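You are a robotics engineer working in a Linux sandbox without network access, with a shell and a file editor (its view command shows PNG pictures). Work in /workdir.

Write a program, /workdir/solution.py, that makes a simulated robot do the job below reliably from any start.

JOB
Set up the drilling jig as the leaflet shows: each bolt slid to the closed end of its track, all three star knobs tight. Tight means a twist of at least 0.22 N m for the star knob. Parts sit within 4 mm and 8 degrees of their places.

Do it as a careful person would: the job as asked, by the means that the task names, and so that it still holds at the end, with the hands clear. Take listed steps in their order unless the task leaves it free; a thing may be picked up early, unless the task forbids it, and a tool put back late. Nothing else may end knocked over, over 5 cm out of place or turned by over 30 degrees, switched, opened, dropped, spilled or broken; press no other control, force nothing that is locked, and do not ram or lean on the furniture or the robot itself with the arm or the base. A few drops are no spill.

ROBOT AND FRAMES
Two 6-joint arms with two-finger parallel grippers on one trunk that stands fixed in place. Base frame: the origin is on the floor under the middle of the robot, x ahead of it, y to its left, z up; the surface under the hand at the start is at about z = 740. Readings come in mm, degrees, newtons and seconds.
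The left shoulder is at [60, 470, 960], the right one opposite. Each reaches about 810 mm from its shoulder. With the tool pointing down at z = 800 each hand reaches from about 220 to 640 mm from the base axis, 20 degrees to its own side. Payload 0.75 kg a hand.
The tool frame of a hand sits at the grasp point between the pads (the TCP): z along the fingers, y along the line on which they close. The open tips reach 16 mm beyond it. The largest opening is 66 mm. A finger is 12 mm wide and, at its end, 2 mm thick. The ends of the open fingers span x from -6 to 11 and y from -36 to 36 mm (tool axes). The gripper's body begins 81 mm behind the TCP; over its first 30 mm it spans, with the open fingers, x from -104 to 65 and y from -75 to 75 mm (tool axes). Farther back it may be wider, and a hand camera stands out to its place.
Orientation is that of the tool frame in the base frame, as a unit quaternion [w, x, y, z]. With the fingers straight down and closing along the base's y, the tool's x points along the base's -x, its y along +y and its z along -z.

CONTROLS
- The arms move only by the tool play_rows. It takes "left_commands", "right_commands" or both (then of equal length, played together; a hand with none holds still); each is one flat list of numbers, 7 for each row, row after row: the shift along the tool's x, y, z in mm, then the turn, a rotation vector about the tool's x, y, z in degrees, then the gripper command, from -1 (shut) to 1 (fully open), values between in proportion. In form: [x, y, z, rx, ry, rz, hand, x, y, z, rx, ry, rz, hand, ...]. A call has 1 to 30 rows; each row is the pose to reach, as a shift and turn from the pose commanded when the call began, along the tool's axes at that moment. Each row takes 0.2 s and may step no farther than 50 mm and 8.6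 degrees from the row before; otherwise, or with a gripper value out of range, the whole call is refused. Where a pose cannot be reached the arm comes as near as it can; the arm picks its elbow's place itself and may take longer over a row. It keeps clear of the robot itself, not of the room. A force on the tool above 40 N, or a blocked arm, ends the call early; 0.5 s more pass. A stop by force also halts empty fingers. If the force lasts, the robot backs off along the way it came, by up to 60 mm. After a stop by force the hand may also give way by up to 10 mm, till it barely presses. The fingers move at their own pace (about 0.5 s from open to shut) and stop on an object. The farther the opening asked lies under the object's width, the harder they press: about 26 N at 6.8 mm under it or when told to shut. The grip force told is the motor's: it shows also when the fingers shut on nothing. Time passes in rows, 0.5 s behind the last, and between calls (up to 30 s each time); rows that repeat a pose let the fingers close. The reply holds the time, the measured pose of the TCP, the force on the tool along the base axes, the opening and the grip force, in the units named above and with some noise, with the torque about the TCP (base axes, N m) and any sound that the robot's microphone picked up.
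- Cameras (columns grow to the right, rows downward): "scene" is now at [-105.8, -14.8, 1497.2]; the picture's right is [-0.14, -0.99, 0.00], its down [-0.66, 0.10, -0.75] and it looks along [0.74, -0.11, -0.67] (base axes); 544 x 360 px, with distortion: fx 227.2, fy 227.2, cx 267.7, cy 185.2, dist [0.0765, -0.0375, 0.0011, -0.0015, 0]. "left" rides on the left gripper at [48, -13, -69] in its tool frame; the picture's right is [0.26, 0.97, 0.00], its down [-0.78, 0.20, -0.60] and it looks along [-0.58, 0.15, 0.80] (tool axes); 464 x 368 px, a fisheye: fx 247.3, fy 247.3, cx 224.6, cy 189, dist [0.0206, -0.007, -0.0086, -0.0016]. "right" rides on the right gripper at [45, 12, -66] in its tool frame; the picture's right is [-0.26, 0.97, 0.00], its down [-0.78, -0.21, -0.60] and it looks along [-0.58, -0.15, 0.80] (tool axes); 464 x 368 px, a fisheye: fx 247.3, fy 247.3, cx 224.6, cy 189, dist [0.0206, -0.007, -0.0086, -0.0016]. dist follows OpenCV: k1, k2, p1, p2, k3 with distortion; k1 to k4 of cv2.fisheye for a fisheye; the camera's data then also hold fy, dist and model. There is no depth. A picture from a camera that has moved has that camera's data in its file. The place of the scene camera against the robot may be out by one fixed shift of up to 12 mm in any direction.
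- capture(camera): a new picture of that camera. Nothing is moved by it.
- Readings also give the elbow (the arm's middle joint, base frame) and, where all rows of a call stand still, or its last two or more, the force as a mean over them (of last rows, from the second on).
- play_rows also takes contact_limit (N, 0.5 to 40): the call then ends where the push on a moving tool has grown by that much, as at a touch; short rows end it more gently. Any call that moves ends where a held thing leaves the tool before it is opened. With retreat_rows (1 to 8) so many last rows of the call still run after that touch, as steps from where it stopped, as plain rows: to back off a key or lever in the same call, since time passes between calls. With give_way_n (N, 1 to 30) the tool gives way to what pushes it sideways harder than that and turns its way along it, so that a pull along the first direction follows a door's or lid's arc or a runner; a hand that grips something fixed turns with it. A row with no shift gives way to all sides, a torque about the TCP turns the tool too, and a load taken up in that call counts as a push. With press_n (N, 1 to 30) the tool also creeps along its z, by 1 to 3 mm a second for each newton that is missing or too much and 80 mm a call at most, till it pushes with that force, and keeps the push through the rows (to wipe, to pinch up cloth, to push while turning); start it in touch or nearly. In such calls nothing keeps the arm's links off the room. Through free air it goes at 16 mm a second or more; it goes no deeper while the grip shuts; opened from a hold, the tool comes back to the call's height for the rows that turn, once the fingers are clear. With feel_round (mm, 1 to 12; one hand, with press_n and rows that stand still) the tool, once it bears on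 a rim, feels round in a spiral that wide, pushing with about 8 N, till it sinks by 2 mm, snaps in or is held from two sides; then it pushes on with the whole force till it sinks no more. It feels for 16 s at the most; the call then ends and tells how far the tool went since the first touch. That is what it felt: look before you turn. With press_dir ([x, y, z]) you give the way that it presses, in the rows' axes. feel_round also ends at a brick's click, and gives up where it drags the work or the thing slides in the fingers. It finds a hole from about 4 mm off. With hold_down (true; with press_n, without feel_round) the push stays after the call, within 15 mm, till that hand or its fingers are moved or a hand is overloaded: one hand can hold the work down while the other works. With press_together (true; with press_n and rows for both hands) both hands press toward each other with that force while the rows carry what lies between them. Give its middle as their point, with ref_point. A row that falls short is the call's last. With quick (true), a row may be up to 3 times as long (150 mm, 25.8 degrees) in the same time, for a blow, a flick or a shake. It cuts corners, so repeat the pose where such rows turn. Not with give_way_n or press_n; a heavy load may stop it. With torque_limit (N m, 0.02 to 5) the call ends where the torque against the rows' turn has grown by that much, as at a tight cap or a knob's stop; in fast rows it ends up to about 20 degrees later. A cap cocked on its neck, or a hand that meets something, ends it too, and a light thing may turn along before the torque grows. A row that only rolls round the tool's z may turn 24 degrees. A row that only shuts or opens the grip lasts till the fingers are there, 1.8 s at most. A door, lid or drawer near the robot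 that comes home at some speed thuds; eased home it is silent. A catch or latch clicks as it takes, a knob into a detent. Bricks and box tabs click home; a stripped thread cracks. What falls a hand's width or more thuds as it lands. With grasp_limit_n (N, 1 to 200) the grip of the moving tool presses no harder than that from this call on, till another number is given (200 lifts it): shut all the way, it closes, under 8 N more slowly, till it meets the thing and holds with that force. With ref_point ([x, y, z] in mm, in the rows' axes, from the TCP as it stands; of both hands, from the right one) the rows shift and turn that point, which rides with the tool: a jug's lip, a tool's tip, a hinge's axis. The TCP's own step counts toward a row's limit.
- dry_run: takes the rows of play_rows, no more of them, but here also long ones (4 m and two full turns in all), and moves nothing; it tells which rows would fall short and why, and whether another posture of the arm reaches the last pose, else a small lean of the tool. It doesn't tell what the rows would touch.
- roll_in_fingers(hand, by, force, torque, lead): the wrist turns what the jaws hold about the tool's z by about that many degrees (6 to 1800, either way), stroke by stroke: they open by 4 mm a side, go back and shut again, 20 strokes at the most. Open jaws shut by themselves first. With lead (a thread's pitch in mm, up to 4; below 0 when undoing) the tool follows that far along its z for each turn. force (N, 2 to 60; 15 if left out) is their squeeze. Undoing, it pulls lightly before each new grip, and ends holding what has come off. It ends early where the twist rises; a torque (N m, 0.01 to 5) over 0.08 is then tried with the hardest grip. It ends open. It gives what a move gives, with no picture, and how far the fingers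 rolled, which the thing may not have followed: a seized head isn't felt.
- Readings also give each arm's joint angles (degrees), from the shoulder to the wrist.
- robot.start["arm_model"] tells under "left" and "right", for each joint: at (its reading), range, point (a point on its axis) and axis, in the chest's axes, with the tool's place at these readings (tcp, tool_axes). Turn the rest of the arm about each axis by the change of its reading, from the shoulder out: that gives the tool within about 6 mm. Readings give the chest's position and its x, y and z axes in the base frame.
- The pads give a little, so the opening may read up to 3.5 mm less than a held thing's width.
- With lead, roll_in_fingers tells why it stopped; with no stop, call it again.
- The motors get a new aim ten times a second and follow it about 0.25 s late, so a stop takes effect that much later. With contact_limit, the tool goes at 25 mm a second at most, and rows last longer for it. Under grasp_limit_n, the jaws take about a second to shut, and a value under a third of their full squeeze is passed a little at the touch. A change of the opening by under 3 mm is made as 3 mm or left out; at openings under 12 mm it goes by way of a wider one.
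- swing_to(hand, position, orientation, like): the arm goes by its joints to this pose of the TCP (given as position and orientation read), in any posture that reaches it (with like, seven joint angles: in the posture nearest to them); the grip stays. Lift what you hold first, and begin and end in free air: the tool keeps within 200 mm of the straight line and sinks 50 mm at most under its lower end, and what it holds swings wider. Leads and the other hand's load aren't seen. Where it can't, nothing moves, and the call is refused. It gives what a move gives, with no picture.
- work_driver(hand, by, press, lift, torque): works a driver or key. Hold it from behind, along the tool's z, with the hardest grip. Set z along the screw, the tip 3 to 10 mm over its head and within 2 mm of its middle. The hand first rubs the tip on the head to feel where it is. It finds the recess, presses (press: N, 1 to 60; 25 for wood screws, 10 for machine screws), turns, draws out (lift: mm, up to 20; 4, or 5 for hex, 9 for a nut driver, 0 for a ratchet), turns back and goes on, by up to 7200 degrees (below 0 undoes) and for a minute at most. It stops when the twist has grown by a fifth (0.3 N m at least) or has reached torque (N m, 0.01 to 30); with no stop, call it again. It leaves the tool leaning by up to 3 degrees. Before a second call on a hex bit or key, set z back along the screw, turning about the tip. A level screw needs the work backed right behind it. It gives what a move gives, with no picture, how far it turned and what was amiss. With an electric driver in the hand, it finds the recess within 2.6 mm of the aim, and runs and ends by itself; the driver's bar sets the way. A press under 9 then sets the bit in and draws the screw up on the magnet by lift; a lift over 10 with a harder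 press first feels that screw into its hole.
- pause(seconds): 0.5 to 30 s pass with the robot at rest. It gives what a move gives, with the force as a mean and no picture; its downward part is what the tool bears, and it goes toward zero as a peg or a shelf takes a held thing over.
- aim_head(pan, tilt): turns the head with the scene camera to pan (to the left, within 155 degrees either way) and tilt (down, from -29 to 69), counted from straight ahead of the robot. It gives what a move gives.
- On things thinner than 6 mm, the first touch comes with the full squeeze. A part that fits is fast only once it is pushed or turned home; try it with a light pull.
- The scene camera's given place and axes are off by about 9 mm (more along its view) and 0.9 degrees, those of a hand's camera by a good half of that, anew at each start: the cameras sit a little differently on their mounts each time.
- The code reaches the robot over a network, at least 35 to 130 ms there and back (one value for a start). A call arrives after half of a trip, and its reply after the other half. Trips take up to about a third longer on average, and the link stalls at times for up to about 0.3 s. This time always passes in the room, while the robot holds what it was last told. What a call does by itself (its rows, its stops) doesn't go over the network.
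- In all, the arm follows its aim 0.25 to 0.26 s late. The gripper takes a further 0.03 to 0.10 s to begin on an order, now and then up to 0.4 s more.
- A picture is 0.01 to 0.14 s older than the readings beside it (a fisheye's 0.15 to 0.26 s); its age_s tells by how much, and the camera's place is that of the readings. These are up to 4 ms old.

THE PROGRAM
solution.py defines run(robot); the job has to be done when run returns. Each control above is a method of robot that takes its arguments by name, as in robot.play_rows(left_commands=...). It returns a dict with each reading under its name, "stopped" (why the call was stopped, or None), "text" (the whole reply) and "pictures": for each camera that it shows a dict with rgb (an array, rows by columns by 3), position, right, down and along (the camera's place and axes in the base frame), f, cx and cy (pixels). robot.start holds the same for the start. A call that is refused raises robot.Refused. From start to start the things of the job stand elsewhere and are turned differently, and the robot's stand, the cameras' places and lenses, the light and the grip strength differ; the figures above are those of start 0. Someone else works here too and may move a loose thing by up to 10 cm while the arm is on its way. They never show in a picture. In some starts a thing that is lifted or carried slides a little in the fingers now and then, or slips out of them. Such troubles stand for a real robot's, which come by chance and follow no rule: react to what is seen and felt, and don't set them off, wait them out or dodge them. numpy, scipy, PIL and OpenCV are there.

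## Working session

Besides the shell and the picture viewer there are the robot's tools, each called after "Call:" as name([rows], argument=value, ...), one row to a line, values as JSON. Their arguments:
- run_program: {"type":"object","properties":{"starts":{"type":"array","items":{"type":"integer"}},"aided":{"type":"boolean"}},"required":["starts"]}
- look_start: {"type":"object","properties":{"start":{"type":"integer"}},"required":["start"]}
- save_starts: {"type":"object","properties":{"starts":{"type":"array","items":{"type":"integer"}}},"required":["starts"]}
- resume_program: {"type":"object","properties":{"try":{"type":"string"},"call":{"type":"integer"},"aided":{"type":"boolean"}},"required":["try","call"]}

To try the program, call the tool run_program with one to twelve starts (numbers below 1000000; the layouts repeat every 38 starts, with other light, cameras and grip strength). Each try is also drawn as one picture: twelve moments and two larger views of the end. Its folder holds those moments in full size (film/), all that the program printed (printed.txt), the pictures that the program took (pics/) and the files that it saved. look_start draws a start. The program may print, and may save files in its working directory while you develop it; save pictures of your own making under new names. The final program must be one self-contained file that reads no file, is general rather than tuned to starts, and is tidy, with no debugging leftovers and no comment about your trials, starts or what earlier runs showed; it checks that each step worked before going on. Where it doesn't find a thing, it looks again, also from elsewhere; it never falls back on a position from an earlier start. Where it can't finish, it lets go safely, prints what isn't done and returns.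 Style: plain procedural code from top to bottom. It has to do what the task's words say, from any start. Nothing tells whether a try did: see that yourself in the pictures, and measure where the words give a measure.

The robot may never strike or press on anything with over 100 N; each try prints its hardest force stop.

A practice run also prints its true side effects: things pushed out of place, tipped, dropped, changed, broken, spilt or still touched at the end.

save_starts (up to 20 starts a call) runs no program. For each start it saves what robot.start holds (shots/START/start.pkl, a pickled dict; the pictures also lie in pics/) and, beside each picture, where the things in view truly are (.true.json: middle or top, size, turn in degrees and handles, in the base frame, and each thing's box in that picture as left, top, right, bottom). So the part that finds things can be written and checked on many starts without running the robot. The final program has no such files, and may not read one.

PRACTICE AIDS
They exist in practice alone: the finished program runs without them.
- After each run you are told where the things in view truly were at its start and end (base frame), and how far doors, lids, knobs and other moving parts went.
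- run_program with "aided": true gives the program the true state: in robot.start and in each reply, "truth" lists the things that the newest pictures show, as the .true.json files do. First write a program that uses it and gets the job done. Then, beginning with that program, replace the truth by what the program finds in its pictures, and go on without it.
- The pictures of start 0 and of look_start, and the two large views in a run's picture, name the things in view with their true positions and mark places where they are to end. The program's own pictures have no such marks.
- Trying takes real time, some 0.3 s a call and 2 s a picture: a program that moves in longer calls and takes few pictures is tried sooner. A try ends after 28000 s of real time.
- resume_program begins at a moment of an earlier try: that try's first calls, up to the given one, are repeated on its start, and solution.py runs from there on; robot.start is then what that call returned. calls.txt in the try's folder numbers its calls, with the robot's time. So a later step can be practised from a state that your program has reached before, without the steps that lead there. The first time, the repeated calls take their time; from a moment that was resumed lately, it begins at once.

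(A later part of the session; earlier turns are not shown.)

```bash
cd /workdir; cat chk.py; cat > tmp/e049.txt <<'E'
truly, at the end (base frame, mm): jig base middle [387.0, 25.0, 753.0], turned -111.0 degrees; backing insert middle [341.0, 21.0, 760.0], turned -21.0 degrees; jig fence middle [432.0, 8.0, 782.0], turned -111.0 degrees; fence stop middle [416.0, 57.0, 792.0], turned -113.0 degrees; star knob middle [423.0, 54.0, 834.0], turned 148.0 degrees; star knob middle [486.0, 94.0, 802.0], turned 63.0 degrees; star knob middle [414.0, -93.0, 802.0], turned -25.0 degrees
truly, at the end (base frame, mm): jig base middle [415.0, -63.0, 753.0], turned 103.0 degrees; backing insert middle [451.0, -34.0, 760.0], turned -77.0 degrees; jig fence middle [368.0, -73.0, 782.0], turned 103.0 degrees; fence stop middle [408.0, -106.0, 792.0], turned 103.0 degrees; star knob middle [371.0, -176.0, 802.0], turned 127.0 degrees; star knob middle [326.0, 19.0, 802.0], turned -57.0 degrees; star knob middle [401.0, -107.0, 834.0], turned 62.0 degrees
truly, at the end (base frame, mm): jig base middle [412.0, -71.0, 753.0], turned -68.0 degrees; backing insert middle [381.0, -105.0, 760.0], turned -68.0 degrees; jig fence middle [456.0, -54.0, 782.0], turned -69.0 degrees; fence stop middle [411.0, -28.0, 792.0], turned -70.0 degrees; track bolt middle [418.0, -26.0, 811.0], turned -167.0 degrees; star knob middle [418.0, -26.0, 834.0], turned 162.0 degrees; star knob middle [511.0, -139.0, 802.0], turned -76.0 degrees; star knob middle [438.0, 47.0, 802.0], turned 22.0 degrees
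truly, at the end (base frame, mm): jig base middle [370.0, -6.0, 753.0], turned 89.0 degrees; backing insert middle [412.0, 14.0, 760.0], turned 0.0 degrees; jig fence middle [322.0, -4.0, 782.0], turned 90.0 degrees; fence stop middle [354.0, -45.0, 792.0], turned 90.0 degrees; track bolt middle [347.0, -44.0, 811.0], turned 171.0 degrees; star knob middle [347.0, -44.0, 834.0], turned 19.0 degrees; star knob middle [303.0, 95.0, 802.0], turned -64.0 degrees; star knob middle [301.0, -105.0, 802.0], turned -65.0 degrees
truly, at the end (base frame, mm): jig base middle [375.0, -29.0, 753.0], turned 90.0 degrees; backing insert middle [417.0, -9.0, 760.0], turned 0.0 degrees; jig fence middle [328.0, -28.0, 782.0], turned 90.0 degrees; fence stop middle [360.0, -68.0, 792.0], turned 90.0 degrees; track bolt middle [354.0, -67.0, 811.0], turned 174.0 degrees; star knob middle [307.0, 71.0, 802.0], turned -122.0 degrees; star knob middle [308.0, -129.0, 802.0], turned 97.0 degrees; star knob middle [354.0, -67.0, 834.0], turned -69.0 degrees
truly, at the end (base frame, mm): jig base middle [389.0, 123.0, 753.0], turned -135.0 degrees; backing insert middle [345.0, 138.0, 760.0], turned -135.0 degrees; jig fence middle [423.0, 88.0, 782.0], turned -135.0 degrees; fence stop middle [429.0, 139.0, 792.0], turned -135.0 degrees; star knob middle [433.0, 135.0, 834.0], turned -173.0 degrees; star knob middle [508.0, 145.0, 802.0], turned 6.0 degrees; star knob middle [367.0, 4.0, 802.0], turned 10.0 degrees
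truly, at the end (base frame, mm): jig base middle [387.0, 7.0, 753.0], turned -95.0 degrees; backing insert middle [343.0, -10.0, 760.0], turned 175.0 degrees; jig fence middle [435.0, 4.0, 782.0], turned -95.0 degrees; fence stop middle [407.0, 46.0, 792.0], turned -95.0 degrees; star knob middle [413.0, 46.0, 834.0], turned 111.0 degrees; star knob middle [463.0, 101.0, 802.0], turned -109.0 degrees; star knob middle [446.0, -98.0, 802.0], turned 108.0 degrees
truly, at the end (base frame, mm): jig base middle [425.0, 71.0, 753.0], turned 111.0 degrees; backing insert middle [457.0, 104.0, 760.0], turned 111.0 degrees; jig fence middle [380.0, 53.0, 782.0], turned 110.0 degrees; fence stop middle [424.0, 27.0, 792.0], turned 110.0 degrees; star knob middle [397.0, -47.0, 802.0], turned 129.0 degrees; star knob middle [418.0, 25.0, 834.0], turned 130.0 degrees; star knob middle [326.0, 140.0, 802.0], turned 14.0 degrees
truly, at the end (base frame, mm): jig base middle [385.0, 15.0, 753.0], turned 81.0 degrees; backing insert middle [429.0, 28.0, 761.0], turned -8.0 degrees; jig fence middle [337.0, 23.0, 781.0], turned 81.0 degrees; fence stop middle [362.0, -22.0, 792.0], turned 81.0 degrees; star knob middle [302.0, -74.0, 801.0], turned 109.0 degrees; star knob middle [332.0, 124.0, 803.0], turned 76.0 degrees; star knob middle [355.0, -21.0, 834.0], turned -80.0 degrees
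truly, at the end (base frame, mm): jig base middle [387.0, 28.0, 753.0], turned 84.0 degrees; backing insert middle [431.0, 44.0, 760.0], turned -96.0 degrees; jig fence middle [339.0, 34.0, 782.0], turned 84.0 degrees; fence stop middle [367.0, -9.0, 792.0], turned 85.0 degrees; track bolt middle [361.0, -8.0, 811.0], turned -12.0 degrees; star knob middle [309.0, -64.0, 802.0], turned 105.0 degrees; star knob middle [330.0, 135.0, 802.0], turned -42.0 degrees; star knob middle [361.0, -8.0, 834.0], turned -75.0 degrees
truly, at the end (base frame, mm): jig base middle [419.0, 103.0, 753.0], turned 33.0 degrees; backing insert middle [458.0, 79.0, 761.0], turned -147.0 degrees; jig fence middle [393.0, 143.0, 781.0], turned 32.0 degrees; fence stop middle [377.0, 95.0, 792.0], turned 31.0 degrees; star knob middle [297.0, 106.0, 801.0], turned -68.0 degrees; star knob middle [466.0, 214.0, 803.0], turned -103.0 degrees; star knob middle [372.0, 101.0, 834.0], turned -61.0 degrees
truly, at the end (base frame, mm): jig base middle [387.0, 78.0, 753.0], turned 81.0 degrees; backing insert middle [432.0, 91.0, 760.0], turned -9.0 degrees; jig fence middle [340.0, 86.0, 782.0], turned 80.0 degrees; fence stop middle [365.0, 42.0, 792.0], turned 81.0 degrees; star knob middle [359.0, 43.0, 834.0], turned -73.0 degrees; star knob middle [303.0, -10.0, 802.0], turned 107.0 degrees; star knob middle [336.0, 188.0, 802.0], turned 164.0 degrees
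E
python chk.py < tmp/e049.txt; ls runs/049_start3020; cat runs/049_start3020/printed.txt
```

```text
import sys,re,glob,os,numpy as np
def parse(line):
    return [(m[0].strip(),np.array(eval(m[1])),float(m[2])) for m in re.findall(r'([a-z ]+) middle (\[[^\]]*\]), turned (-?[\d.]+)',line)]
def check(line):
    P=parse(line.split(':',1)[1]); b=[p for p in P if p[0]=='jig base'][0]
    out=[]
    for n,p,a in P:
        if 'board' in n or n=='jig base': continue
        t=np.radians(b[2]); d=p-b[1]
        out.append((n.split()[-1],round(d[0]*np.cos(t)+d[1]*np.sin(t)),round(-d[0]*np.sin(t)+d[1]*np.cos(t)),int(p[2]-740),int((a-b[2]+180)%360-180)))
    return out
if __name__=='__main__':
    for l in sys.stdin:
        if 'at the end' in l: print(check(l))
[('insert', 20, -42, 20, 90), ('fence', 0, 48, 42, 0), ('stop', -40, 16, 52, -2), ('knob', -40, 23, 94, -101), ('knob', -100, 68, 62, 174), ('knob', 100, 67, 62, 86)]
[('insert', 20, -42, 20, -180), ('fence', 1, 48, 42, 0), ('stop', -40, 16, 52, 0), ('knob', -100, 68, 62, 24), ('knob', 100, 68, 62, -160), ('knob', -40, 24, 94, -41)]
[('insert', 20, -41, 20, 0), ('fence', 1, 47, 42, -1), ('stop', -40, 15, 52, -2), ('bolt', -39, 22, 71, -99), ('knob', -39, 22, 94, -130), ('knob', 100, 66, 62, -8), ('knob', -100, 68, 62, 90)]
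[('insert', 21, -42, 20, -89), ('fence', 1, 48, 42, 1), ('stop', -39, 15, 52, 1), ('bolt', -38, 22, 71, 82), ('knob', -38, 22, 94, -70), ('knob', 100, 69, 62, -153), ('knob', -100, 67, 62, -154)]
[('insert', 20, -42, 20, -90), ('fence', 1, 47, 42, 0), ('stop', -39, 15, 52, 0), ('bolt', -38, 21, 71, 84), ('knob', 100, 68, 62, 148), ('knob', -100, 67, 62, 7), ('knob', -38, 21, 94, -159)]
[('insert', 21, -42, 20, 0), ('fence', 1, 49, 42, 0), ('stop', -40, 17, 52, 0), ('knob', -40, 23, 94, -38), ('knob', -100, 69, 62, 141), ('knob', 100, 69, 62, 145)]
[('insert', 21, -42, 20, -90), ('fence', -1, 48, 42, 0), ('stop', -41, 17, 52, 0), ('knob', -41, 23, 94, -154), ('knob', -100, 68, 62, -14), ('knob', 99, 68, 62, -157)]
[('insert', 19, -42, 20, 0), ('fence', -1, 48, 42, -1), ('stop', -41, 17, 52, -1), ('knob', -100, 68, 62, 18), ('knob', -40, 23, 94, 19), ('knob', 100, 68, 62, -97)]
[('insert', 20, -41, 21, -89), ('fence', 0, 49, 41, 0), ('stop', -40, 17, 52, 0), ('knob', -101, 68, 61, 28), ('knob', 99, 69, 63, -5), ('knob', -40, 24, 94, -161)]
[('insert', 21, -42, 20, -180), ('fence', 1, 48, 42, 0), ('stop', -39, 16, 52, 1), ('bolt', -39, 22, 71, -96), ('knob', -100, 68, 62, 21), ('knob', 100, 68, 62, -126), ('knob', -39, 22, 94, -159)]
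[('insert', 20, -41, 21, -180), ('fence', 0, 48, 41, -1), ('stop', -40, 16, 52, -2), ('knob', -101, 69, 61, -101), ('knob', 100, 67, 63, -136), ('knob', -41, 24, 94, -94)]
[('insert', 20, -42, 20, -90), ('fence', 1, 48, 42, -1), ('stop', -39, 16, 52, 0), ('knob', -39, 22, 94, -154), ('knob', -100, 69, 62, 26), ('knob', 101, 68, 62, 83)]
calls.txt
film
film.png
pics
printed.txt
solution.py
Trouble: the work is too far for the left arm
The jig is set up.
```

View /workdir/runs/049_start3022/film.png

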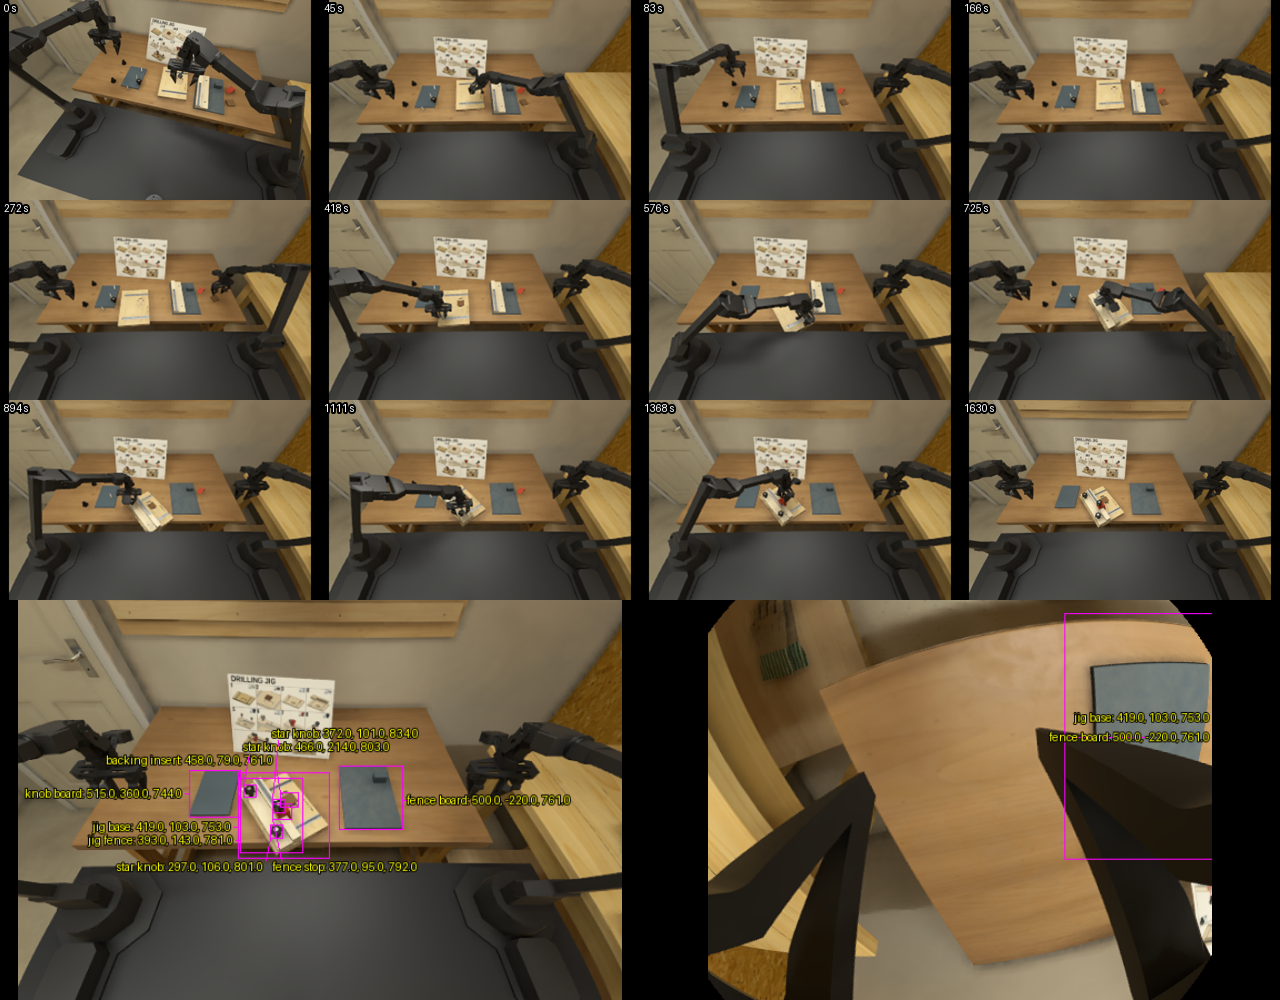

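```bash
cd /workdir; grep -n -i "force on the tool\|stopped" runs/049_start3022/calls.txt | head; sed -n 1,3p runs/049_start3022/calls.txt | cut -c1-250; sed -n 420,1130p solution.py
```

```text
1 2.2 s play_rows
2 2.3 s capture
3 7.5 s play_rows
                    + pinches((0, -22.3, -14), (90, 270), range(-180, 180, 15), 10, 36, 1.5)
                    + pinches((0, 5, 9), (90, 270), range(-180, 180, 15), 10, 36, 1.5))}

PUSH_OPENING = 36.0
PUSHES = np.array([shift(0, -4, TRACK_DEPTH + 5 + abs(pitch) / 12) @ turn('z', yaw) @ turn('x', lean) @ turn('y', pitch)
                   @ turn('z', 90 - 90 * s) @ DOWN @ shift(-PAD_X, s * PUSH_OPENING / 2, -16)
                   for yaw in span(20, 10) for lean in (2, 10, 20) for pitch in span(36, 12) for s in (-1, 1)])


def centre(part):
    return spot(part['pose'], *KINDS[part['kind']]['middle'])


def resting(kind, step):
    """Every way in which a part can lie at the origin, turned in steps, and the cost of each."""
    ways = [(turn('z', yaw) @ way, cost) for way, period, cost in KINDS[kind]['rests'] for yaw in range(0, period, step)]
    return tuple(map(np.array, zip(*ways)))


# ---------------------------------------------------------------- pictures and fitting

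CHANNELS = np.array([[1 / 3, 1 / 3, 1 / 3], [0.5, 0.5, -1], [1, -1, 0]], np.float32)


def given_place(picture):
    """The camera's pose as the robot reports it."""
    pose = shift(*picture['position'])
    u, _, v = np.linalg.svd(np.array([picture['right'], picture['down'], picture['along']]).T)
    pose[:3, :3] = u @ v
    return pose


def project(view, points):
    """Pixels of points given in the camera's frame."""
    x, y, z = np.moveaxis(points, -1, 0)
    k = [float(c) for c in view['dist']]
    if view['model'] == 'fisheye':
        r = np.sqrt(x * x + y * y) + 1e-6
        angle = np.minimum(np.arctan2(r, z), 1.35)
        a2 = angle * angle
        scale = angle * (1 + a2 * (k[0] + a2 * (k[1] + a2 * (k[2] + a2 * k[3])))) / r
        u, v = x * scale, y * scale
    else:
        a, b = x / z, y / z
        r2 = np.minimum(a * a + b * b, 3)
        scale = 1 + r2 * (k[0] + r2 * (k[1] + r2 * k[4]))
        u = a * scale + 2 * k[2] * a * b + k[3] * (r2 + 2 * a * a)
        v = b * scale + k[2] * (r2 + 2 * b * b) + 2 * k[3] * a * b
    return np.stack([view['f'] * u + view['cx'], view['fy'] * v + view['cy']], -1)


def pixels(view, points):
    return project(view, apply(inv(view['eye']), points))


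def sample(image, uv):
    return cv2.remap(image, np.ascontiguousarray(uv, np.float32), None, cv2.INTER_LINEAR)


def develop(picture, eye):
    """A view: the picture with its camera's pose, its brightness, yellow and red, their slopes, and where glare hides edges."""
    view = {key: picture[key] for key in ('rgb', 'f', 'fy', 'cx', 'cy', 'dist', 'model')}
    image = cv2.GaussianBlur(picture['rgb'].astype(np.float32), (0, 0), 0.7)
    level = 8 * (cv2.GaussianBlur(image, (0, 0), 3) + 25)
    view['slopes'] = [cv2.Sobel(image, cv2.CV_32F, a, 1 - a) / level @ CHANNELS.T for a in (1, 0)]
    view['tone'] = np.log(image + 25) @ CHANNELS.T
    view['legible'] = np.where(cv2.erode(picture['rgb'][..., 1], np.ones((3, 3), np.uint8)) > 246, 0.2, 1).astype(np.float32)
    view['eye'] = eye
    view['free'] = np.zeros(image.shape[:2], np.float32)
    view['free'][2:-2, 2:-2] = 1
    if view['model'] == 'fisheye':
        v, u = np.indices(image.shape[:2])
        view['free'][np.hypot(u - view['cx'], v - view['cy']) > 248] = 0
    return view


def mask_fingers(view, mount, width):
    outline = np.array([[-45, 12, -100], [-26, 6, -50], [-2, -0.6, 16.8], [10.5, -0.6, 16.8], [17, 14, -15],
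                        [24, 45, -42], [40, 130, -70], [-45, 130, -100]], float)
    dense = np.concatenate([np.linspace(a, b, 12) for a, b in zip(outline, np.roll(outline, -1, 0))])
    for s in (-1, 1):
        uv = project(view, apply(inv(mount), (dense + [0, width / 2, 0]) * [1, s, 1]))
        cv2.fillPoly(view['free'], [np.round(uv).astype(np.int32)], 0)


def blocked(points, rays, length, solids):
    """Whether the rays from the points run through one of the solids within that length."""
    hit = np.zeros(len(points), bool)
    for planes in solids:
        rate = rays @ planes[:, :3].T
        reach = -(points @ planes[:, :3].T + planes[:, 3] + 0.25) / np.where(np.abs(rate) < 1e-9, 1e-9, rate)
        enter = np.where(rate <= -1e-9, reach, 0).max(1)
        hit |= np.maximum(enter, 0) < np.minimum(np.where(rate > -1e-9, reach, 1e9).min(1), length)
    return hit


def showing(view, model, pose, screens=()):
    """The edge points of a shape that a camera can see: place, direction across, tint and length."""
    eye = spot(inv(pose) @ view['eye'])
    facing = np.einsum('mfk,mk->mf', model['faces'], eye - model['at'])
    crease = (facing > 0).all(1)
    sharp = (model['faces'][:, 0] * model['faces'][:, 1]).sum(1) < 0.5
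    keep = np.nonzero(~(facing < 0).all(1) & (~crease | sharp))[0]
    at, crease, plain = model['at'][keep], crease[keep], ~model['faces'][keep].any((1, 2))
    far = norm(eye - at, axis=1)
    rays = (eye - at) / far[:, None]
    crease |= ~plain & blocked(at, -rays, 1e3, model['solids'])
    across = np.cross(model['along'][keep], rays)
    length = norm(across, axis=1) * view['f'] / far
    across = unit(across) * np.where((across * model['inward'][keep]).sum(1) < 0, -1, 1)[:, None]
    weight = np.minimum(length / 4, 1.5) * np.where(crease, model['creases'], 1)
    seen = (weight > 0) & ~blocked(at, rays, far, model['solids'] + [planes @ pose for planes in screens])
    return at[seen], across[seen], (model['tint'][keep] * ~crease[:, None])[seen], weight[seen]


def trace(view, uv, normals, tints, reach):
    """For each point, how far along its normal the likeliest edge lies, and how clear that edge is."""
    steps = span(np.ceil(2 * reach) / 2 + 0.5, 0.5)
    probes = uv[:, None] + steps[:, None] * normals[:, None]
    du, dv = (sample(slope, probes) for slope in view['slopes'])
    nu, nv = normals[:, 0, None, None], normals[:, 1, None, None]
    over, along, signed = du * nu + dv * nv, dv * nu - du * nv, tints.any(1)[:, None]
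    rise = np.where(signed, (over * tints[:, None]).sum(2), norm(over, axis=2))
    skew = np.where(signed, np.abs((along * tints[:, None]).sum(2)), norm(along, axis=2))
    strength = np.maximum(rise - 1.2 * skew, 0) * (sample(view['free'], probes) > 0.5)
    peak = (rise[:, 1:-1] >= rise[:, :-2]) & (rise[:, 1:-1] > rise[:, 2:])
    merit = peak * (strength / (strength + 0.06))[:, 1:-1] * np.exp(-(steps[1:-1] / reach) ** 2)
    row, k = np.arange(len(uv)), merit.argmax(1) + 1
    a, b, c = rise[row, k - 1], rise[row, k], rise[row, k + 1]
    offset = steps[k] + 0.5 * np.clip(0.5 * (a - c) / np.minimum(a - 2 * b + c, -1e-9), -0.5, 0.5)
    found = (strength[row, k] * (merit.max(1) > 0)) ** 2
    return offset, found / (found + 0.025 ** 2)


def refine(views, model, pose, spread, reaches=(8, 5, 3, 2, 2), expected=None, screens=()):
    """Fit a shape to the edges in some views.

    The pose is believed to lie within spread (mm and degrees along its own axes) of the expected one.
    The result holds the pose, the fit's information and the share of the edges that was found, on the
    whole, in the worst parts of the outline, and of the edges across its x and y.
    """
    expected = pose if expected is None else expected
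    prior = np.diag(1 / np.square(spread)) if np.ndim(spread) == 1 else spread
    for reach in reaches:
        rows = [np.zeros((0, 10))]
        for view in views:
            at, across, tints, weight = showing(view, model, pose, screens)
            camera = inv(view['eye']) @ pose
            uv = project(view, apply(camera, at))
            free = sample(view['free'], uv[None])[0] > 0.9 if len(at) else []
            if not np.any(free):
                continue
            at, across, tints, uv = at[free], across[free], tints[free], uv[free]
            weight = weight[free] * sample(view['legible'], uv[None])[0]
            rates = np.stack([project(view, apply(camera, at + 0.05 * e)) - uv for e in np.eye(3)], 1) / 0.05
            sight = unit(at - spot(inv(camera)))
            tangent = unit(np.einsum('mk,mku->mu', np.cross(across, sight), rates))
            normals = tangent[:, ::-1] * [1, -1]
            pull = np.einsum('mku,mu->mk', rates, normals)
            sign = np.sign((pull * across).sum(1))[:, None]
            offset, clear = trace(view, uv, normals * sign, tints, reach)
            bearing = np.arctan2(*(uv - uv.mean(0)).T)
            rows.append(np.c_[pull * sign, np.radians(np.cross(at, pull * sign)), offset, clear, weight, bearing])
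        rows = np.concatenate(rows)
        slope, (offset, clear, weight, bearing) = rows[:, :6], rows[:, 6:].T
        step, home = np.zeros(6), gap(pose, expected)
        for scale in np.geomspace(reach / 2, max(0.35, reach / 8), 6):
            trust = weight * clear / (1 + ((slope @ step - offset) / scale) ** 2) / max(scale, 0.5) ** 2 / 8
            information = slope.T @ (slope * trust[:, None])
            step = np.linalg.solve(information + prior, slope.T @ (trust * offset) + prior @ home)
        pose = pose @ nudge(step)
    found, order = weight * clear * np.exp(-(slope @ step - offset) ** 2), np.argsort(bearing)
    sector = (7.999 * np.cumsum(weight[order]) / (weight.sum() + 1e-9)).astype(int)
    shares = np.sort(np.bincount(sector, found[order], 8)) * 8 / (weight.sum() + 2)
    return {'pose': pose, 'information': information, 'found': found.sum(), 'match': shares.mean(), 'all round': shares[:3].mean(),
            'across': found @ slope[:, :2] ** 2 / (weight @ slope[:, :2] ** 2 + 4)}


def belief(pose, point, spread, frame=np.eye(4)):
    """How firmly a pose is believed, from the spread of one of its points and of its attitude along a frame's axes."""
    axes, lever = frame[:3, :3].T @ pose[:3, :3], np.radians(np.cross(np.eye(3), point)).T
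    rates = np.block([[axes, axes @ lever], [np.zeros((3, 3)), axes]]) / np.array(spread, float)[:, None]
    return rates.T @ rates


def sweep(views, model, poses, shifts, width, count, screens=()):
    """Score each pose at each shift by the contrast across its edges; return the best few that differ."""
    scores = np.zeros((len(poses), len(shifts)))
    for score, pose in zip(scores, poses):
        seen = np.zeros(len(shifts))
        total = 0.0
        for view in views:
            at, across, tints, weight = showing(view, model, pose, screens)
            if not len(at):
                continue
            chosen = np.searchsorted(np.cumsum(weight), (np.arange(48) + 0.5) / 48 * weight.sum())
            at, across, tints = at[chosen], across[chosen], tints[chosen].astype(np.float32)
            camera = inv(view['eye'])
            probes = apply(camera @ pose, np.r_[at + width * across, at - width * across]).astype(np.float32)
            uv = project(view, probes + (shifts @ camera[:3, :3].T).astype(np.float32)[:, None])
            tone, free = sample(view['tone'], uv), sample(view['free'], uv)
            step, free = tone[:, :48] - tone[:, 48:], free[:, :48] * free[:, 48:]
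            rise = np.where(tints.any(1), np.einsum('smk,mk->sm', step, tints),
                            np.sqrt(np.einsum('smk,smk->sm', step, step)) - 0.04)
            score += (free * rise / (np.abs(rise) + 0.12)).sum(1)
            seen += free.sum(1)
            total += 48
        score /= np.maximum(seen, 0.5 * total + 1)
    best, origins = [], np.array([pose[:3, 3] for pose in poses])[:, None] + shifts
    turns = np.array([pose[:3, :3].ravel() for pose in poses])
    for _ in range(count):
        p, s = np.unravel_index(scores.argmax(), scores.shape)
        best.append((scores[p, s], shift(*shifts[s]) @ poses[p]))
        alike = norm(turns - turns[p], axis=1) < 0.6
        scores[alike[:, None] & (norm(origins - origins[p, s], axis=2) < 3 * width)] = -1
    return best


def merit(fit):
    """How good a fit is; one that has slid along its long edges counts less."""
    return 0.75 * fit['match'] + 0.25 * fit['across'].min()


def search(views, model, poses, shifts, width, spread, count=4, reaches=(10, 6, 4, 3, 2, 2), screens=()):
    """The best fit of a shape that starts from one of many coarse guesses."""
    return max((refine(views, model, pose, spread, reaches, screens=screens)
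                for _, pose in sweep(views, model, poses, shifts, width, count, screens)), key=merit)


# ---------------------------------------------------------------- moving an arm

FRICTION = np.array([0.25, 0.6, 0.4, 0.03, 0.03, 0.08])
MOST_SAG = np.array([3, 5, 5, 3, 4, 1])
ROLL_END = 172.5


def read_pose(reply, side):
    w, x, y, z = reply[side + '_orientation']
    pose = shift(*reply[side + '_position'])
    pose[:3, :3] = Rotation.from_quat([x, y, z, w]).as_matrix()
    return pose


def new_arm(robot, side):
    pose = read_pose(robot.start, side)
    q = inverse(side, pose)
    return {'robot': robot, 'side': side, 'errors': np.zeros(9), 'command': pose, 'q': q, 'aim': q,
            'way': np.zeros(6), 'sag': np.zeros(6), 'friction': FRICTION.copy(), 'opening': FULL_WIDTH,
            'width': robot.start[side + '_width'], 'reply': robot.start, 'load': None, 'mount': None, 'adrift': False,
            'given_mount': inv(pose) @ given_place(robot.start['pictures'][side])}


def tool(arm):
    return true_pose(arm['side'], arm['errors'], arm['q'])


def aimed(arm):
    """Where the tool would be if nothing held it back."""
    return true_pose(arm['side'], arm['errors'], arm['aim'])


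def note(arm, reply):
    arm['reply'], arm['width'] = reply, reply[arm['side'] + '_width']
    arm['q'] = inverse(arm['side'], read_pose(reply, arm['side']))


def resume(arm):
    """After a stop the command is where the arm is, but for a roll that shows at the next free move."""
    arm.update(aim=arm['q'], way=np.zeros(6), sag=np.zeros(6), command=forward(arm['side'], arm['q']), adrift=True)


def drive(arm, path, free=True, pace=(45.0, 8.0), rest=0, **options):
    """Play a path of joint angles, leading each joint by what its sag and friction will hold back.

    In free air the lag that remains at the end corrects the estimates of both.
    """
    side, before, old_way = arm['side'], arm['q'], arm['way']
    poses = [arm['command']]
    for q in path:
        q = np.r_[q[:5], np.clip(arm['aim'][5] + wrap(q[5] - arm['aim'][5]), -ROLL_END, ROLL_END)]
        arm['way'] = np.where(np.abs(q - arm['aim']) > 0.01, np.sign(q - arm['aim']), arm['way'])
        arm['aim'] = q
        pose = forward(side, q + arm['sag'] + arm['way'] * arm['friction'])
        step = gap(poses[-1], pose)
        poses += between(poses[-1], pose, 1 + int(max(norm(step[:3]) / pace[0], norm(step[3:]) / pace[1])))
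    poses = poses[1:] + poses[-1:] * rest
    for first in range(0, len(poses), 30):
        rows = [[*gap(arm['command'], pose), 2 * arm['opening'] / FULL_WIDTH - 1] for pose in poses[first:first + 30]]
        reply = arm['robot'].play_rows(**{side + '_commands': [float(v) for v in np.ravel(rows)]}, **options)
        arm['command'] = poses[first:first + 30][-1]
< truncated lines 294-391 >
...ble(f"the {arm['side']} hand is held back")


def pressing(arm, point):
    """How far under a point of the tool its aim lies; each millimetre makes about two newtons."""
    return offset(tool(arm), aimed(arm), point)[2]


def lower(arm, goal, point, height):
    """Come down to a height over the goal in ever shorter steps, or until the tool is held up."""
    for _ in range(12):
        over = offset(tool(arm), goal, point)[2] - height
        if over < 0.3 or pressing(arm, point) > 3.5:
            break
        ease(arm, -min(0.25 + 0.5 * over, 2.5) * UP)


def relieve(arm):
    """Take the lead off the large joints, so that they stay where they are when the fingers open."""
    arm.update(aim=np.r_[arm['q'][:3], arm['aim'][3:]], way=arm['way'] * [0, 0, 0, 1, 1, 1])
    drive(arm, [arm['aim']], free=False)


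def roll(arm, angle, speed=21.0, **options):
    """Turn the last joint alone to an angle; return the twist that the tool meets there."""
    drive(arm, np.linspace(arm['aim'], np.r_[arm['aim'][:5], angle], 2 + int(abs(angle - arm['aim'][5]) / 110))[1:],
          free=False, pace=(45.0, speed), **options)
    return arm['reply'][arm['side'] + '_ft_torque'][2]


def reachable(arm, pose):
    """The pose, drawn in toward the shoulder if the wrist could not get that far."""
    wrist = spot(pose, z=-HAND) - shoulder(arm['side']) - arm['errors'][6:]
    excess = norm(wrist[:2]) - np.sqrt(595.0 ** 2 - wrist[2] ** 2)
    return shift(*-max(excess, 0) * unit(wrist[:2])) @ pose


def sweep_of(arm, start, goal):
    """The tool's poses when the joints turn evenly from one pose to another."""
    first, last = joints_for(arm, np.array([start, goal]))
    count = 2 + int(max(np.abs(last - first).max() / 7, norm(spot(goal) - spot(start)) / 30))
    return np.array([true_pose(arm['side'], arm['errors'], q) for q in np.linspace(first, last, count + 1)])


def travel(arm, goal, height, **options):
    """Go up to a height, over to the goal by the joints, and down to it."""
    start = tool(arm)
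    ends = [reachable(arm, shift(z=max(height - pose[2, 3], 0)) @ pose) for pose in (start, goal)]
    path = between(start, ends[0], 1 + int(norm(spot(ends[0]) - spot(start)) / 20))
    way = sweep_of(arm, *ends)
    for pose, level in zip(way[1:], np.linspace(ends[0][2, 3], ends[1][2, 3], len(way))[1:]):
        path.append(reachable(arm, shift(z=max(level - pose[2, 3], 0)) @ pose))
    path += between(ends[1], goal, 1 + int(norm(spot(ends[1]) - spot(goal)) / 20))
    path = joints_for(arm, np.array(path))
    path[:, 3:] = np.clip(path[:, 3:], JOINT_LOW[3:] - 4, JOINT_HIGH[3:] + 4)
    drive(arm, path, **options)


def set_fingers(arm, opening):
    if opening == arm['opening'] and abs(arm['width'] - opening) < 2:
        return
    arm['opening'] = float(opening)
    row = [0.0] * 6 + [2 * arm['opening'] / FULL_WIDTH - 1]
    note(arm, arm['robot'].play_rows(**{arm['side'] + '_commands': row}, grasp_limit_n=200))


def park(arm):
    home = shift(330, 470 * SIDES[arm['side']], 960) @ DOWN
    if norm(spot(tool(arm)) - spot(home)) > 40:
        travel(arm, home, 930)


def snap(arm):
    """A view from the hand's camera."""
    side = arm['side']
    picture = arm['robot'].capture(camera=side)['pictures'][side]
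    arm['q'] = inverse(side, given_place(picture) @ inv(arm['given_mount']))
    view = develop(picture, None if arm['mount'] is None else tool(arm) @ arm['mount'])
    view['q'], view['tool'] = arm['q'], tool(arm)
    if arm['mount'] is not None:
        mask_fingers(view, arm['mount'], arm['width'])
    return view


# ---------------------------------------------------------------- calibration

ATTITUDES = np.array([turn('z', toward) @ turn('y', -lean) @ turn('z', roll - toward) @ DOWN
                      for lean in (0, 15, 30, 45) for toward in range(0, 360 if lean else 1, 30)
                      for roll in range(0, 360, 15)])


def find_mount(arm):
    """Find where the hand's camera sits from the outline of the fingers in its picture."""
    s = SIDES[arm['side']]
    usual = shift(48, -12.5 * s, -68.5)
    u, _, v = np.linalg.svd([[0.256 * s, -0.7765, -0.5765], [0.967, 0.2065 * s, 0.152 * s], [0, -0.596, 0.803]])
    usual[:3, :3] = u @ v
    arm['mount'] = None
    view = dict(snap(arm), eye=np.eye(4))
    model = finger_shape(arm['width'], inv(usual))
    fit = max((refine([view], model, shift(*guess), [3, 3, 7, 0.3, 0.3, 0.3], (20, 15, 10, 6, 4, 3, 3), np.eye(4))
               for guess in lattice(span(4, 4), span(4, 4), span(15, 6))), key=lambda fit: fit['match'])
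    arm['mount'] = usual @ inv(fit['pose'])
    return fit['match'] > 0.72


def viewpoints(arm, point, distance, floor):
    """Tool poses above a floor that show the point between the finger tips, with their strain."""
    camera = spot(arm['mount'])
    seen = camera + distance * unit(np.array([12, 0, 16]) - camera)
    poses = ATTITUDES.copy()
    poses[:, :3, 3] = point - spot(ATTITUDES, *seen)
    cost = strain(arm, poses)
    lowest = apply(poses, gripper_points(FULL_WIDTH))[..., 2].min(1)
    good = np.isfinite(cost) & (lowest > floor)
    return poses[good], cost[good]


def look_over(cell):
    picture = cell['robot'].capture(camera='scene')['pictures']['scene']
    return develop(picture, shift(*cell['scene error']) @ given_place(picture))


def in_scene(view, model, middle, yaws):
    """Roughly where a large thing lies, in the scene camera's view."""
    poses = [flat(*middle[:2], yaw, middle[2]) for yaw in yaws]
    return search([view], model, poses, lattice(span(176, 8), span(256, 8), [0]), 6, [20, 20, 3, 0.5, 0.5, 8], 6,
                  (4, 3, 2, 1.5))


def first_sight(cell):
    """Roughly where the base lies; its size in the picture tells how far the scene camera is off along its line of sight."""
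    cell['scene error'] = np.zeros(3)
    view = look_over(cell)
    pose = in_scene(view, BASE, (490, 40, TABLE), range(0, 360, 6))['pose']
    ray = unit(spot(pose) - spot(view['eye']))
    shifts = lattice(span(12, 3), span(12, 3), [0])[:, None] + span(48, 12)[:, None] * ray
    pose = search([view], BASE, [pose], shifts.reshape(-1, 3), 4, [20, 20, 20, 0.5, 0.5, 8], 6, (4, 3, 2, 1.5))['pose']
    cell['scene error'] = ray * (TABLE - pose[2, 3]) / ray[2]
    return shift(*cell['scene error']) @ pose


def solve_errors(cell):
    """Joint offsets and shoulder shifts of both arms that best explain all sightings of the base."""
    sides = list(SIDES)

    def residuals(x):
        errors, place = x[:18].reshape(2, 9), x[18:]
        misses = [weight @ gap(true_pose(side, errors[sides.index(side)], q) @ seen, flat(*place))
                  for side, q, seen, weight in cell['sightings']]
        return np.r_[np.ravel(misses), (errors / np.repeat([2.5, 8], [6, 3])).ravel(), (place - cell['rough base']) / [25, 25, 3]]

    start = np.r_[np.ravel([cell[side]['errors'] for side in sides]), cell['rough base']]
    x = least_squares(residuals, start, loss='soft_l1', f_scale=2, max_nfev=30).x
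    for side, errors in zip(sides, x[:18].reshape(2, 9)):
        cell[side]['errors'] = errors
    cell['base'] = flat(*x[-3:])


def sight_base(cell, arm, rough):
    """Look at the base and let the sighting correct the arm's model. Only the pocket tells which way round the base lies."""
    view = snap(arm)
    if rough:
        poses = [cell['base'] @ turn('z', yaw) for yaw in span(9, 3)]
        fit = search([view], BASE, poses, lattice(span(84, 6), span(84, 6), span(30, 15)), 5,
                     [20, 20, 20, 5, 5, 5], 10, (20, 14, 10, 6, 4, 3, 2, 2))
    else:
        poses = [cell['base'] @ turn('z', yaw) for yaw in span(4, 2)]
        fit = search([view], BASE, poses, lattice(span(21, 3), span(21, 3), span(12, 6)), 3,
                     [10, 10, 10, 3, 3, 3], 5, (14, 10, 6, 4, 3, 2, 2))
    if fit['match'] < 0.45:
        return False
    cell['pocket seen'] += [refine([view], POCKET_RIM, fit['pose'] @ turn('z', yaw), [1] * 6, (3, 2))['match'] for yaw in (0, 180)]
    doubt = inv(fit['information'] + 1e-3 * np.eye(6)) + np.diag(np.repeat([0.6, 0.2], 3) ** 2)
    cell['sightings'].append((arm['side'], view['q'], inv(view['tool']) @ fit['pose'], np.linalg.cholesky(inv(doubt)).T))
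    solve_errors(cell)
    return True


def calibrate(cell, arm, count):
    """Sight the base from postures that differ as much as they can."""
    used = [q for side, q, *_ in cell['sightings'] if side == arm['side']]
    tried = list(used)
    for _ in range(count + 3):
        options = [viewpoints(arm, spot(cell['base'], z=BASE_TOP), distance, TABLE + 80) for distance in (175, 240)]
        poses, cost = (np.concatenate(column) for column in zip(*options))
        cost += 0.03 * np.maximum(apply(poses, gripper_points(FULL_WIDTH))[..., 0].max(1) - cell['base'][0, 3] - 60, 0)
        q = joints_for(arm, poses)
        if used:
            cost -= np.min([norm((q - old) / [20, 25, 30, 50, 30, 150], axis=1) for old in tried], 0)
        else:
            cost += np.abs(q[:, [3, 5]]).sum(1) / 60 + sum(norm(q - old, axis=1) < 25 for old in tried)
        travel(arm, poses[cost.argmin()], TABLE + 130, rest=2)
        tried.append(arm['q'])
        if sight_base(cell, arm, len(used) < 2):
            used.append(arm['q'])
            count -= 1
            if not count:
                return
    raise Trouble('the base was not recognised')


# ---------------------------------------------------------------- what lies where

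CELL, MAP_ORIGIN, MAP_SIZE = 2.0, np.array([100.0, -760.0]), (420, 760)
COUNTS = {'insert': 1, 'bolt': 3, 'fence': 1, 'knob': 3, 'stop': 1}
GRAIN = {'insert': 4.0, 'bolt': 2.0, 'fence': 4.0, 'knob': 3.0, 'stop': 3.5}
CONVINCING = {'insert': 0.36, 'bolt': 0.2, 'fence': 0.36, 'knob': 0.32, 'stop': 0.4}


def cells(points):
    return np.clip(np.round((points[..., :2] - MAP_ORIGIN) / CELL), 0, np.subtract(MAP_SIZE, 1)).astype(np.int32)


def height_at(heights, points):
    index = cells(np.asarray(points))
    return heights[index[..., 0], index[..., 1]]


def footprint(points):
    layer = np.zeros(MAP_SIZE, np.uint8)
    return cv2.fillConvexPoly(layer, cv2.convexHull(np.ascontiguousarray(cells(points)[:, ::-1])), 1) > 0


def widen(heights, radius):
    return cv2.dilate(heights, cv2.getStructuringElement(cv2.MORPH_ELLIPSE, (2 * int(radius / CELL) + 1,) * 2))


def height_map(cell, parts, with_base=True):
    """The height of the table, the fixtures, the base and some parts, seen from above."""
    heights = np.full(MAP_SIZE, TABLE, np.float32)
    if with_base:
        sunk = [(box(x - 6, x + 6, -100, TRACK_END, 0, 0), 0.5) for x in (-TRACK_X, TRACK_X)]
        sunk += [(box(-x, x, -y, y, 0, 0) + [*POCKET, 0], POCKET_DEPTH) for x, y in ((48, 19), (27, 27))]
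        for outline, depth in [(BASE['bodies'][0], 0)] + sunk:
            heights[footprint(apply(cell['base'], outline))] = TABLE + BASE_TOP - depth
    things = [(FIXTURES[name], pose) for name, pose in cell['fixtures'].items()]
    for model, pose in things + [(KINDS[part['kind']], part['pose']) for part in parts]:
        for body in model['bodies']:
            points = apply(pose, body)
            heights = np.maximum(heights, footprint(points) * np.float32(points[:, 2].max()))
    return heights


def others(cell, part=None):
    """The parts that lie about or are fitted, except one."""
    return [other for other in cell['parts'] if other is not part and other['state'] != 'held']


def fitted(cell, kind):
    return next((part for part in cell['parts'] if part['kind'] == kind and part['state'] == 'fitted'), None)


def on_base(cell, part):
    x, y, z = spot(inv(cell['base']), *centre(part))
    return abs(x) < 150 and abs(y) < 100 and z > BASE_TOP


def gap_to_base(bases, part):
    """How far a part lies outside the base's outline, with the base at one pose or at many."""
    return (np.abs(apply(inv(bases) @ part['pose'], KINDS[part['kind']]['corners'])[..., :2]) - [150, 100]).max(-1).min(-1)


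def screens_of(cell, but=None):
    """The solids of all parts but one, in the room's frame."""
    return [planes @ inv(part['pose']) for part in cell['parts'] if part is not but
            for planes in KINDS[part['kind']]['solids']]


def clearness(view, points, margin=10):
    """How well a view shows some points: 0 where they are hidden or outside it."""
    free = cv2.erode(view['free'], np.ones((2 * margin + 1,) * 2, np.uint8), borderValue=0)
    uv = np.clip(pixels(view, points), -1, 1000)
    return sample(free, uv[:, None])[:, 0] * (200 / norm(points - spot(view['eye']), axis=1)) ** 4


def corner_strength(view):
    du, dv = view['slopes']
    weight = cv2.erode(view['free'], np.ones((5, 5), np.uint8)) / ((du * du + dv * dv).sum(2) + 0.04 ** 2)
    a, b, c = (cv2.GaussianBlur(x.sum(2) * weight, (0, 0), 6) for x in (du * du, du * dv, dv * dv))
    return (a + c) / 2 - np.hypot((a - c) / 2, b)


def redness(view):
    return cv2.GaussianBlur(np.maximum(view['tone'][..., 2] - 0.55, 0) * view['free'], (0, 0), 10)


def leads(cell, views, cue, count):
    """The places over the table where a cue is strongest."""
    points = lattice(np.arange(cell['edge'] + 25, 800, 5), span(580, 5), [TABLE + 20])
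    points = points[height_at(height_map(cell, []), points) < TABLE + 60]
    weights = np.array([clearness(view, points) for view in views])
    values = np.array([sample(cue(view), pixels(view, points)[:, None])[:, 0] for view in views])
    strength = (weights * values).sum(0) / (weights.sum(0) + 0.15)
    found = []
    while len(found) < count and strength.max() > 0.02:
        found.append(points[strength.argmax()])
        strength[norm(points - found[-1], axis=1) < 28] = 0
    return found


def weigh(views, kind, pose, roughness=1.6):
    """Fit a part from a rough pose; its match is taken view by view, as views never quite agree.

    Any long edge resembles a lying bolt, so its head and tip have to show.
    """
    model, grain = KINDS[kind], GRAIN[kind] * (roughness if len(views) == 1 else 1)
    prior = belief(pose, model['middle'], [8, 8, 3, 8, 8, 15])
    pose = refine(views, model, pose, prior, (3 * grain, 2 * grain, grain + 1, 3))['pose']
    prior = belief(pose, model['middle'], [2] * 6)
    fits = [refine([view], model, pose, prior, (4, 3, 2)) for view in views]
    match = np.mean([(fit['match'], fit['all round']) for fit in fits])
    if kind == 'bolt' and tilt(pose) > 45:
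        ends = np.mean([refine([view], BOLT_ENDS, fit['pose'], 50 * prior, (2,))['match'] for view, fit in zip(views, fits)])
        match *= np.clip(4 * ends - 0.4, 0, 1)
    return {'kind': kind, 'pose': pose, 'state': 'loose', 'match': match}


def propped(ground, pose):
    """The pose of the insert if it rests there with one side on a board's edge."""
    around = lattice(span(24, 4), span(24, 4), [0])
    heights = height_at(ground, around + spot(pose))
    axis = unit(np.cross((heights - heights.mean()) @ around, UP))
    lean = np.degrees(np.arctan2(np.ptp(heights), 33))
```

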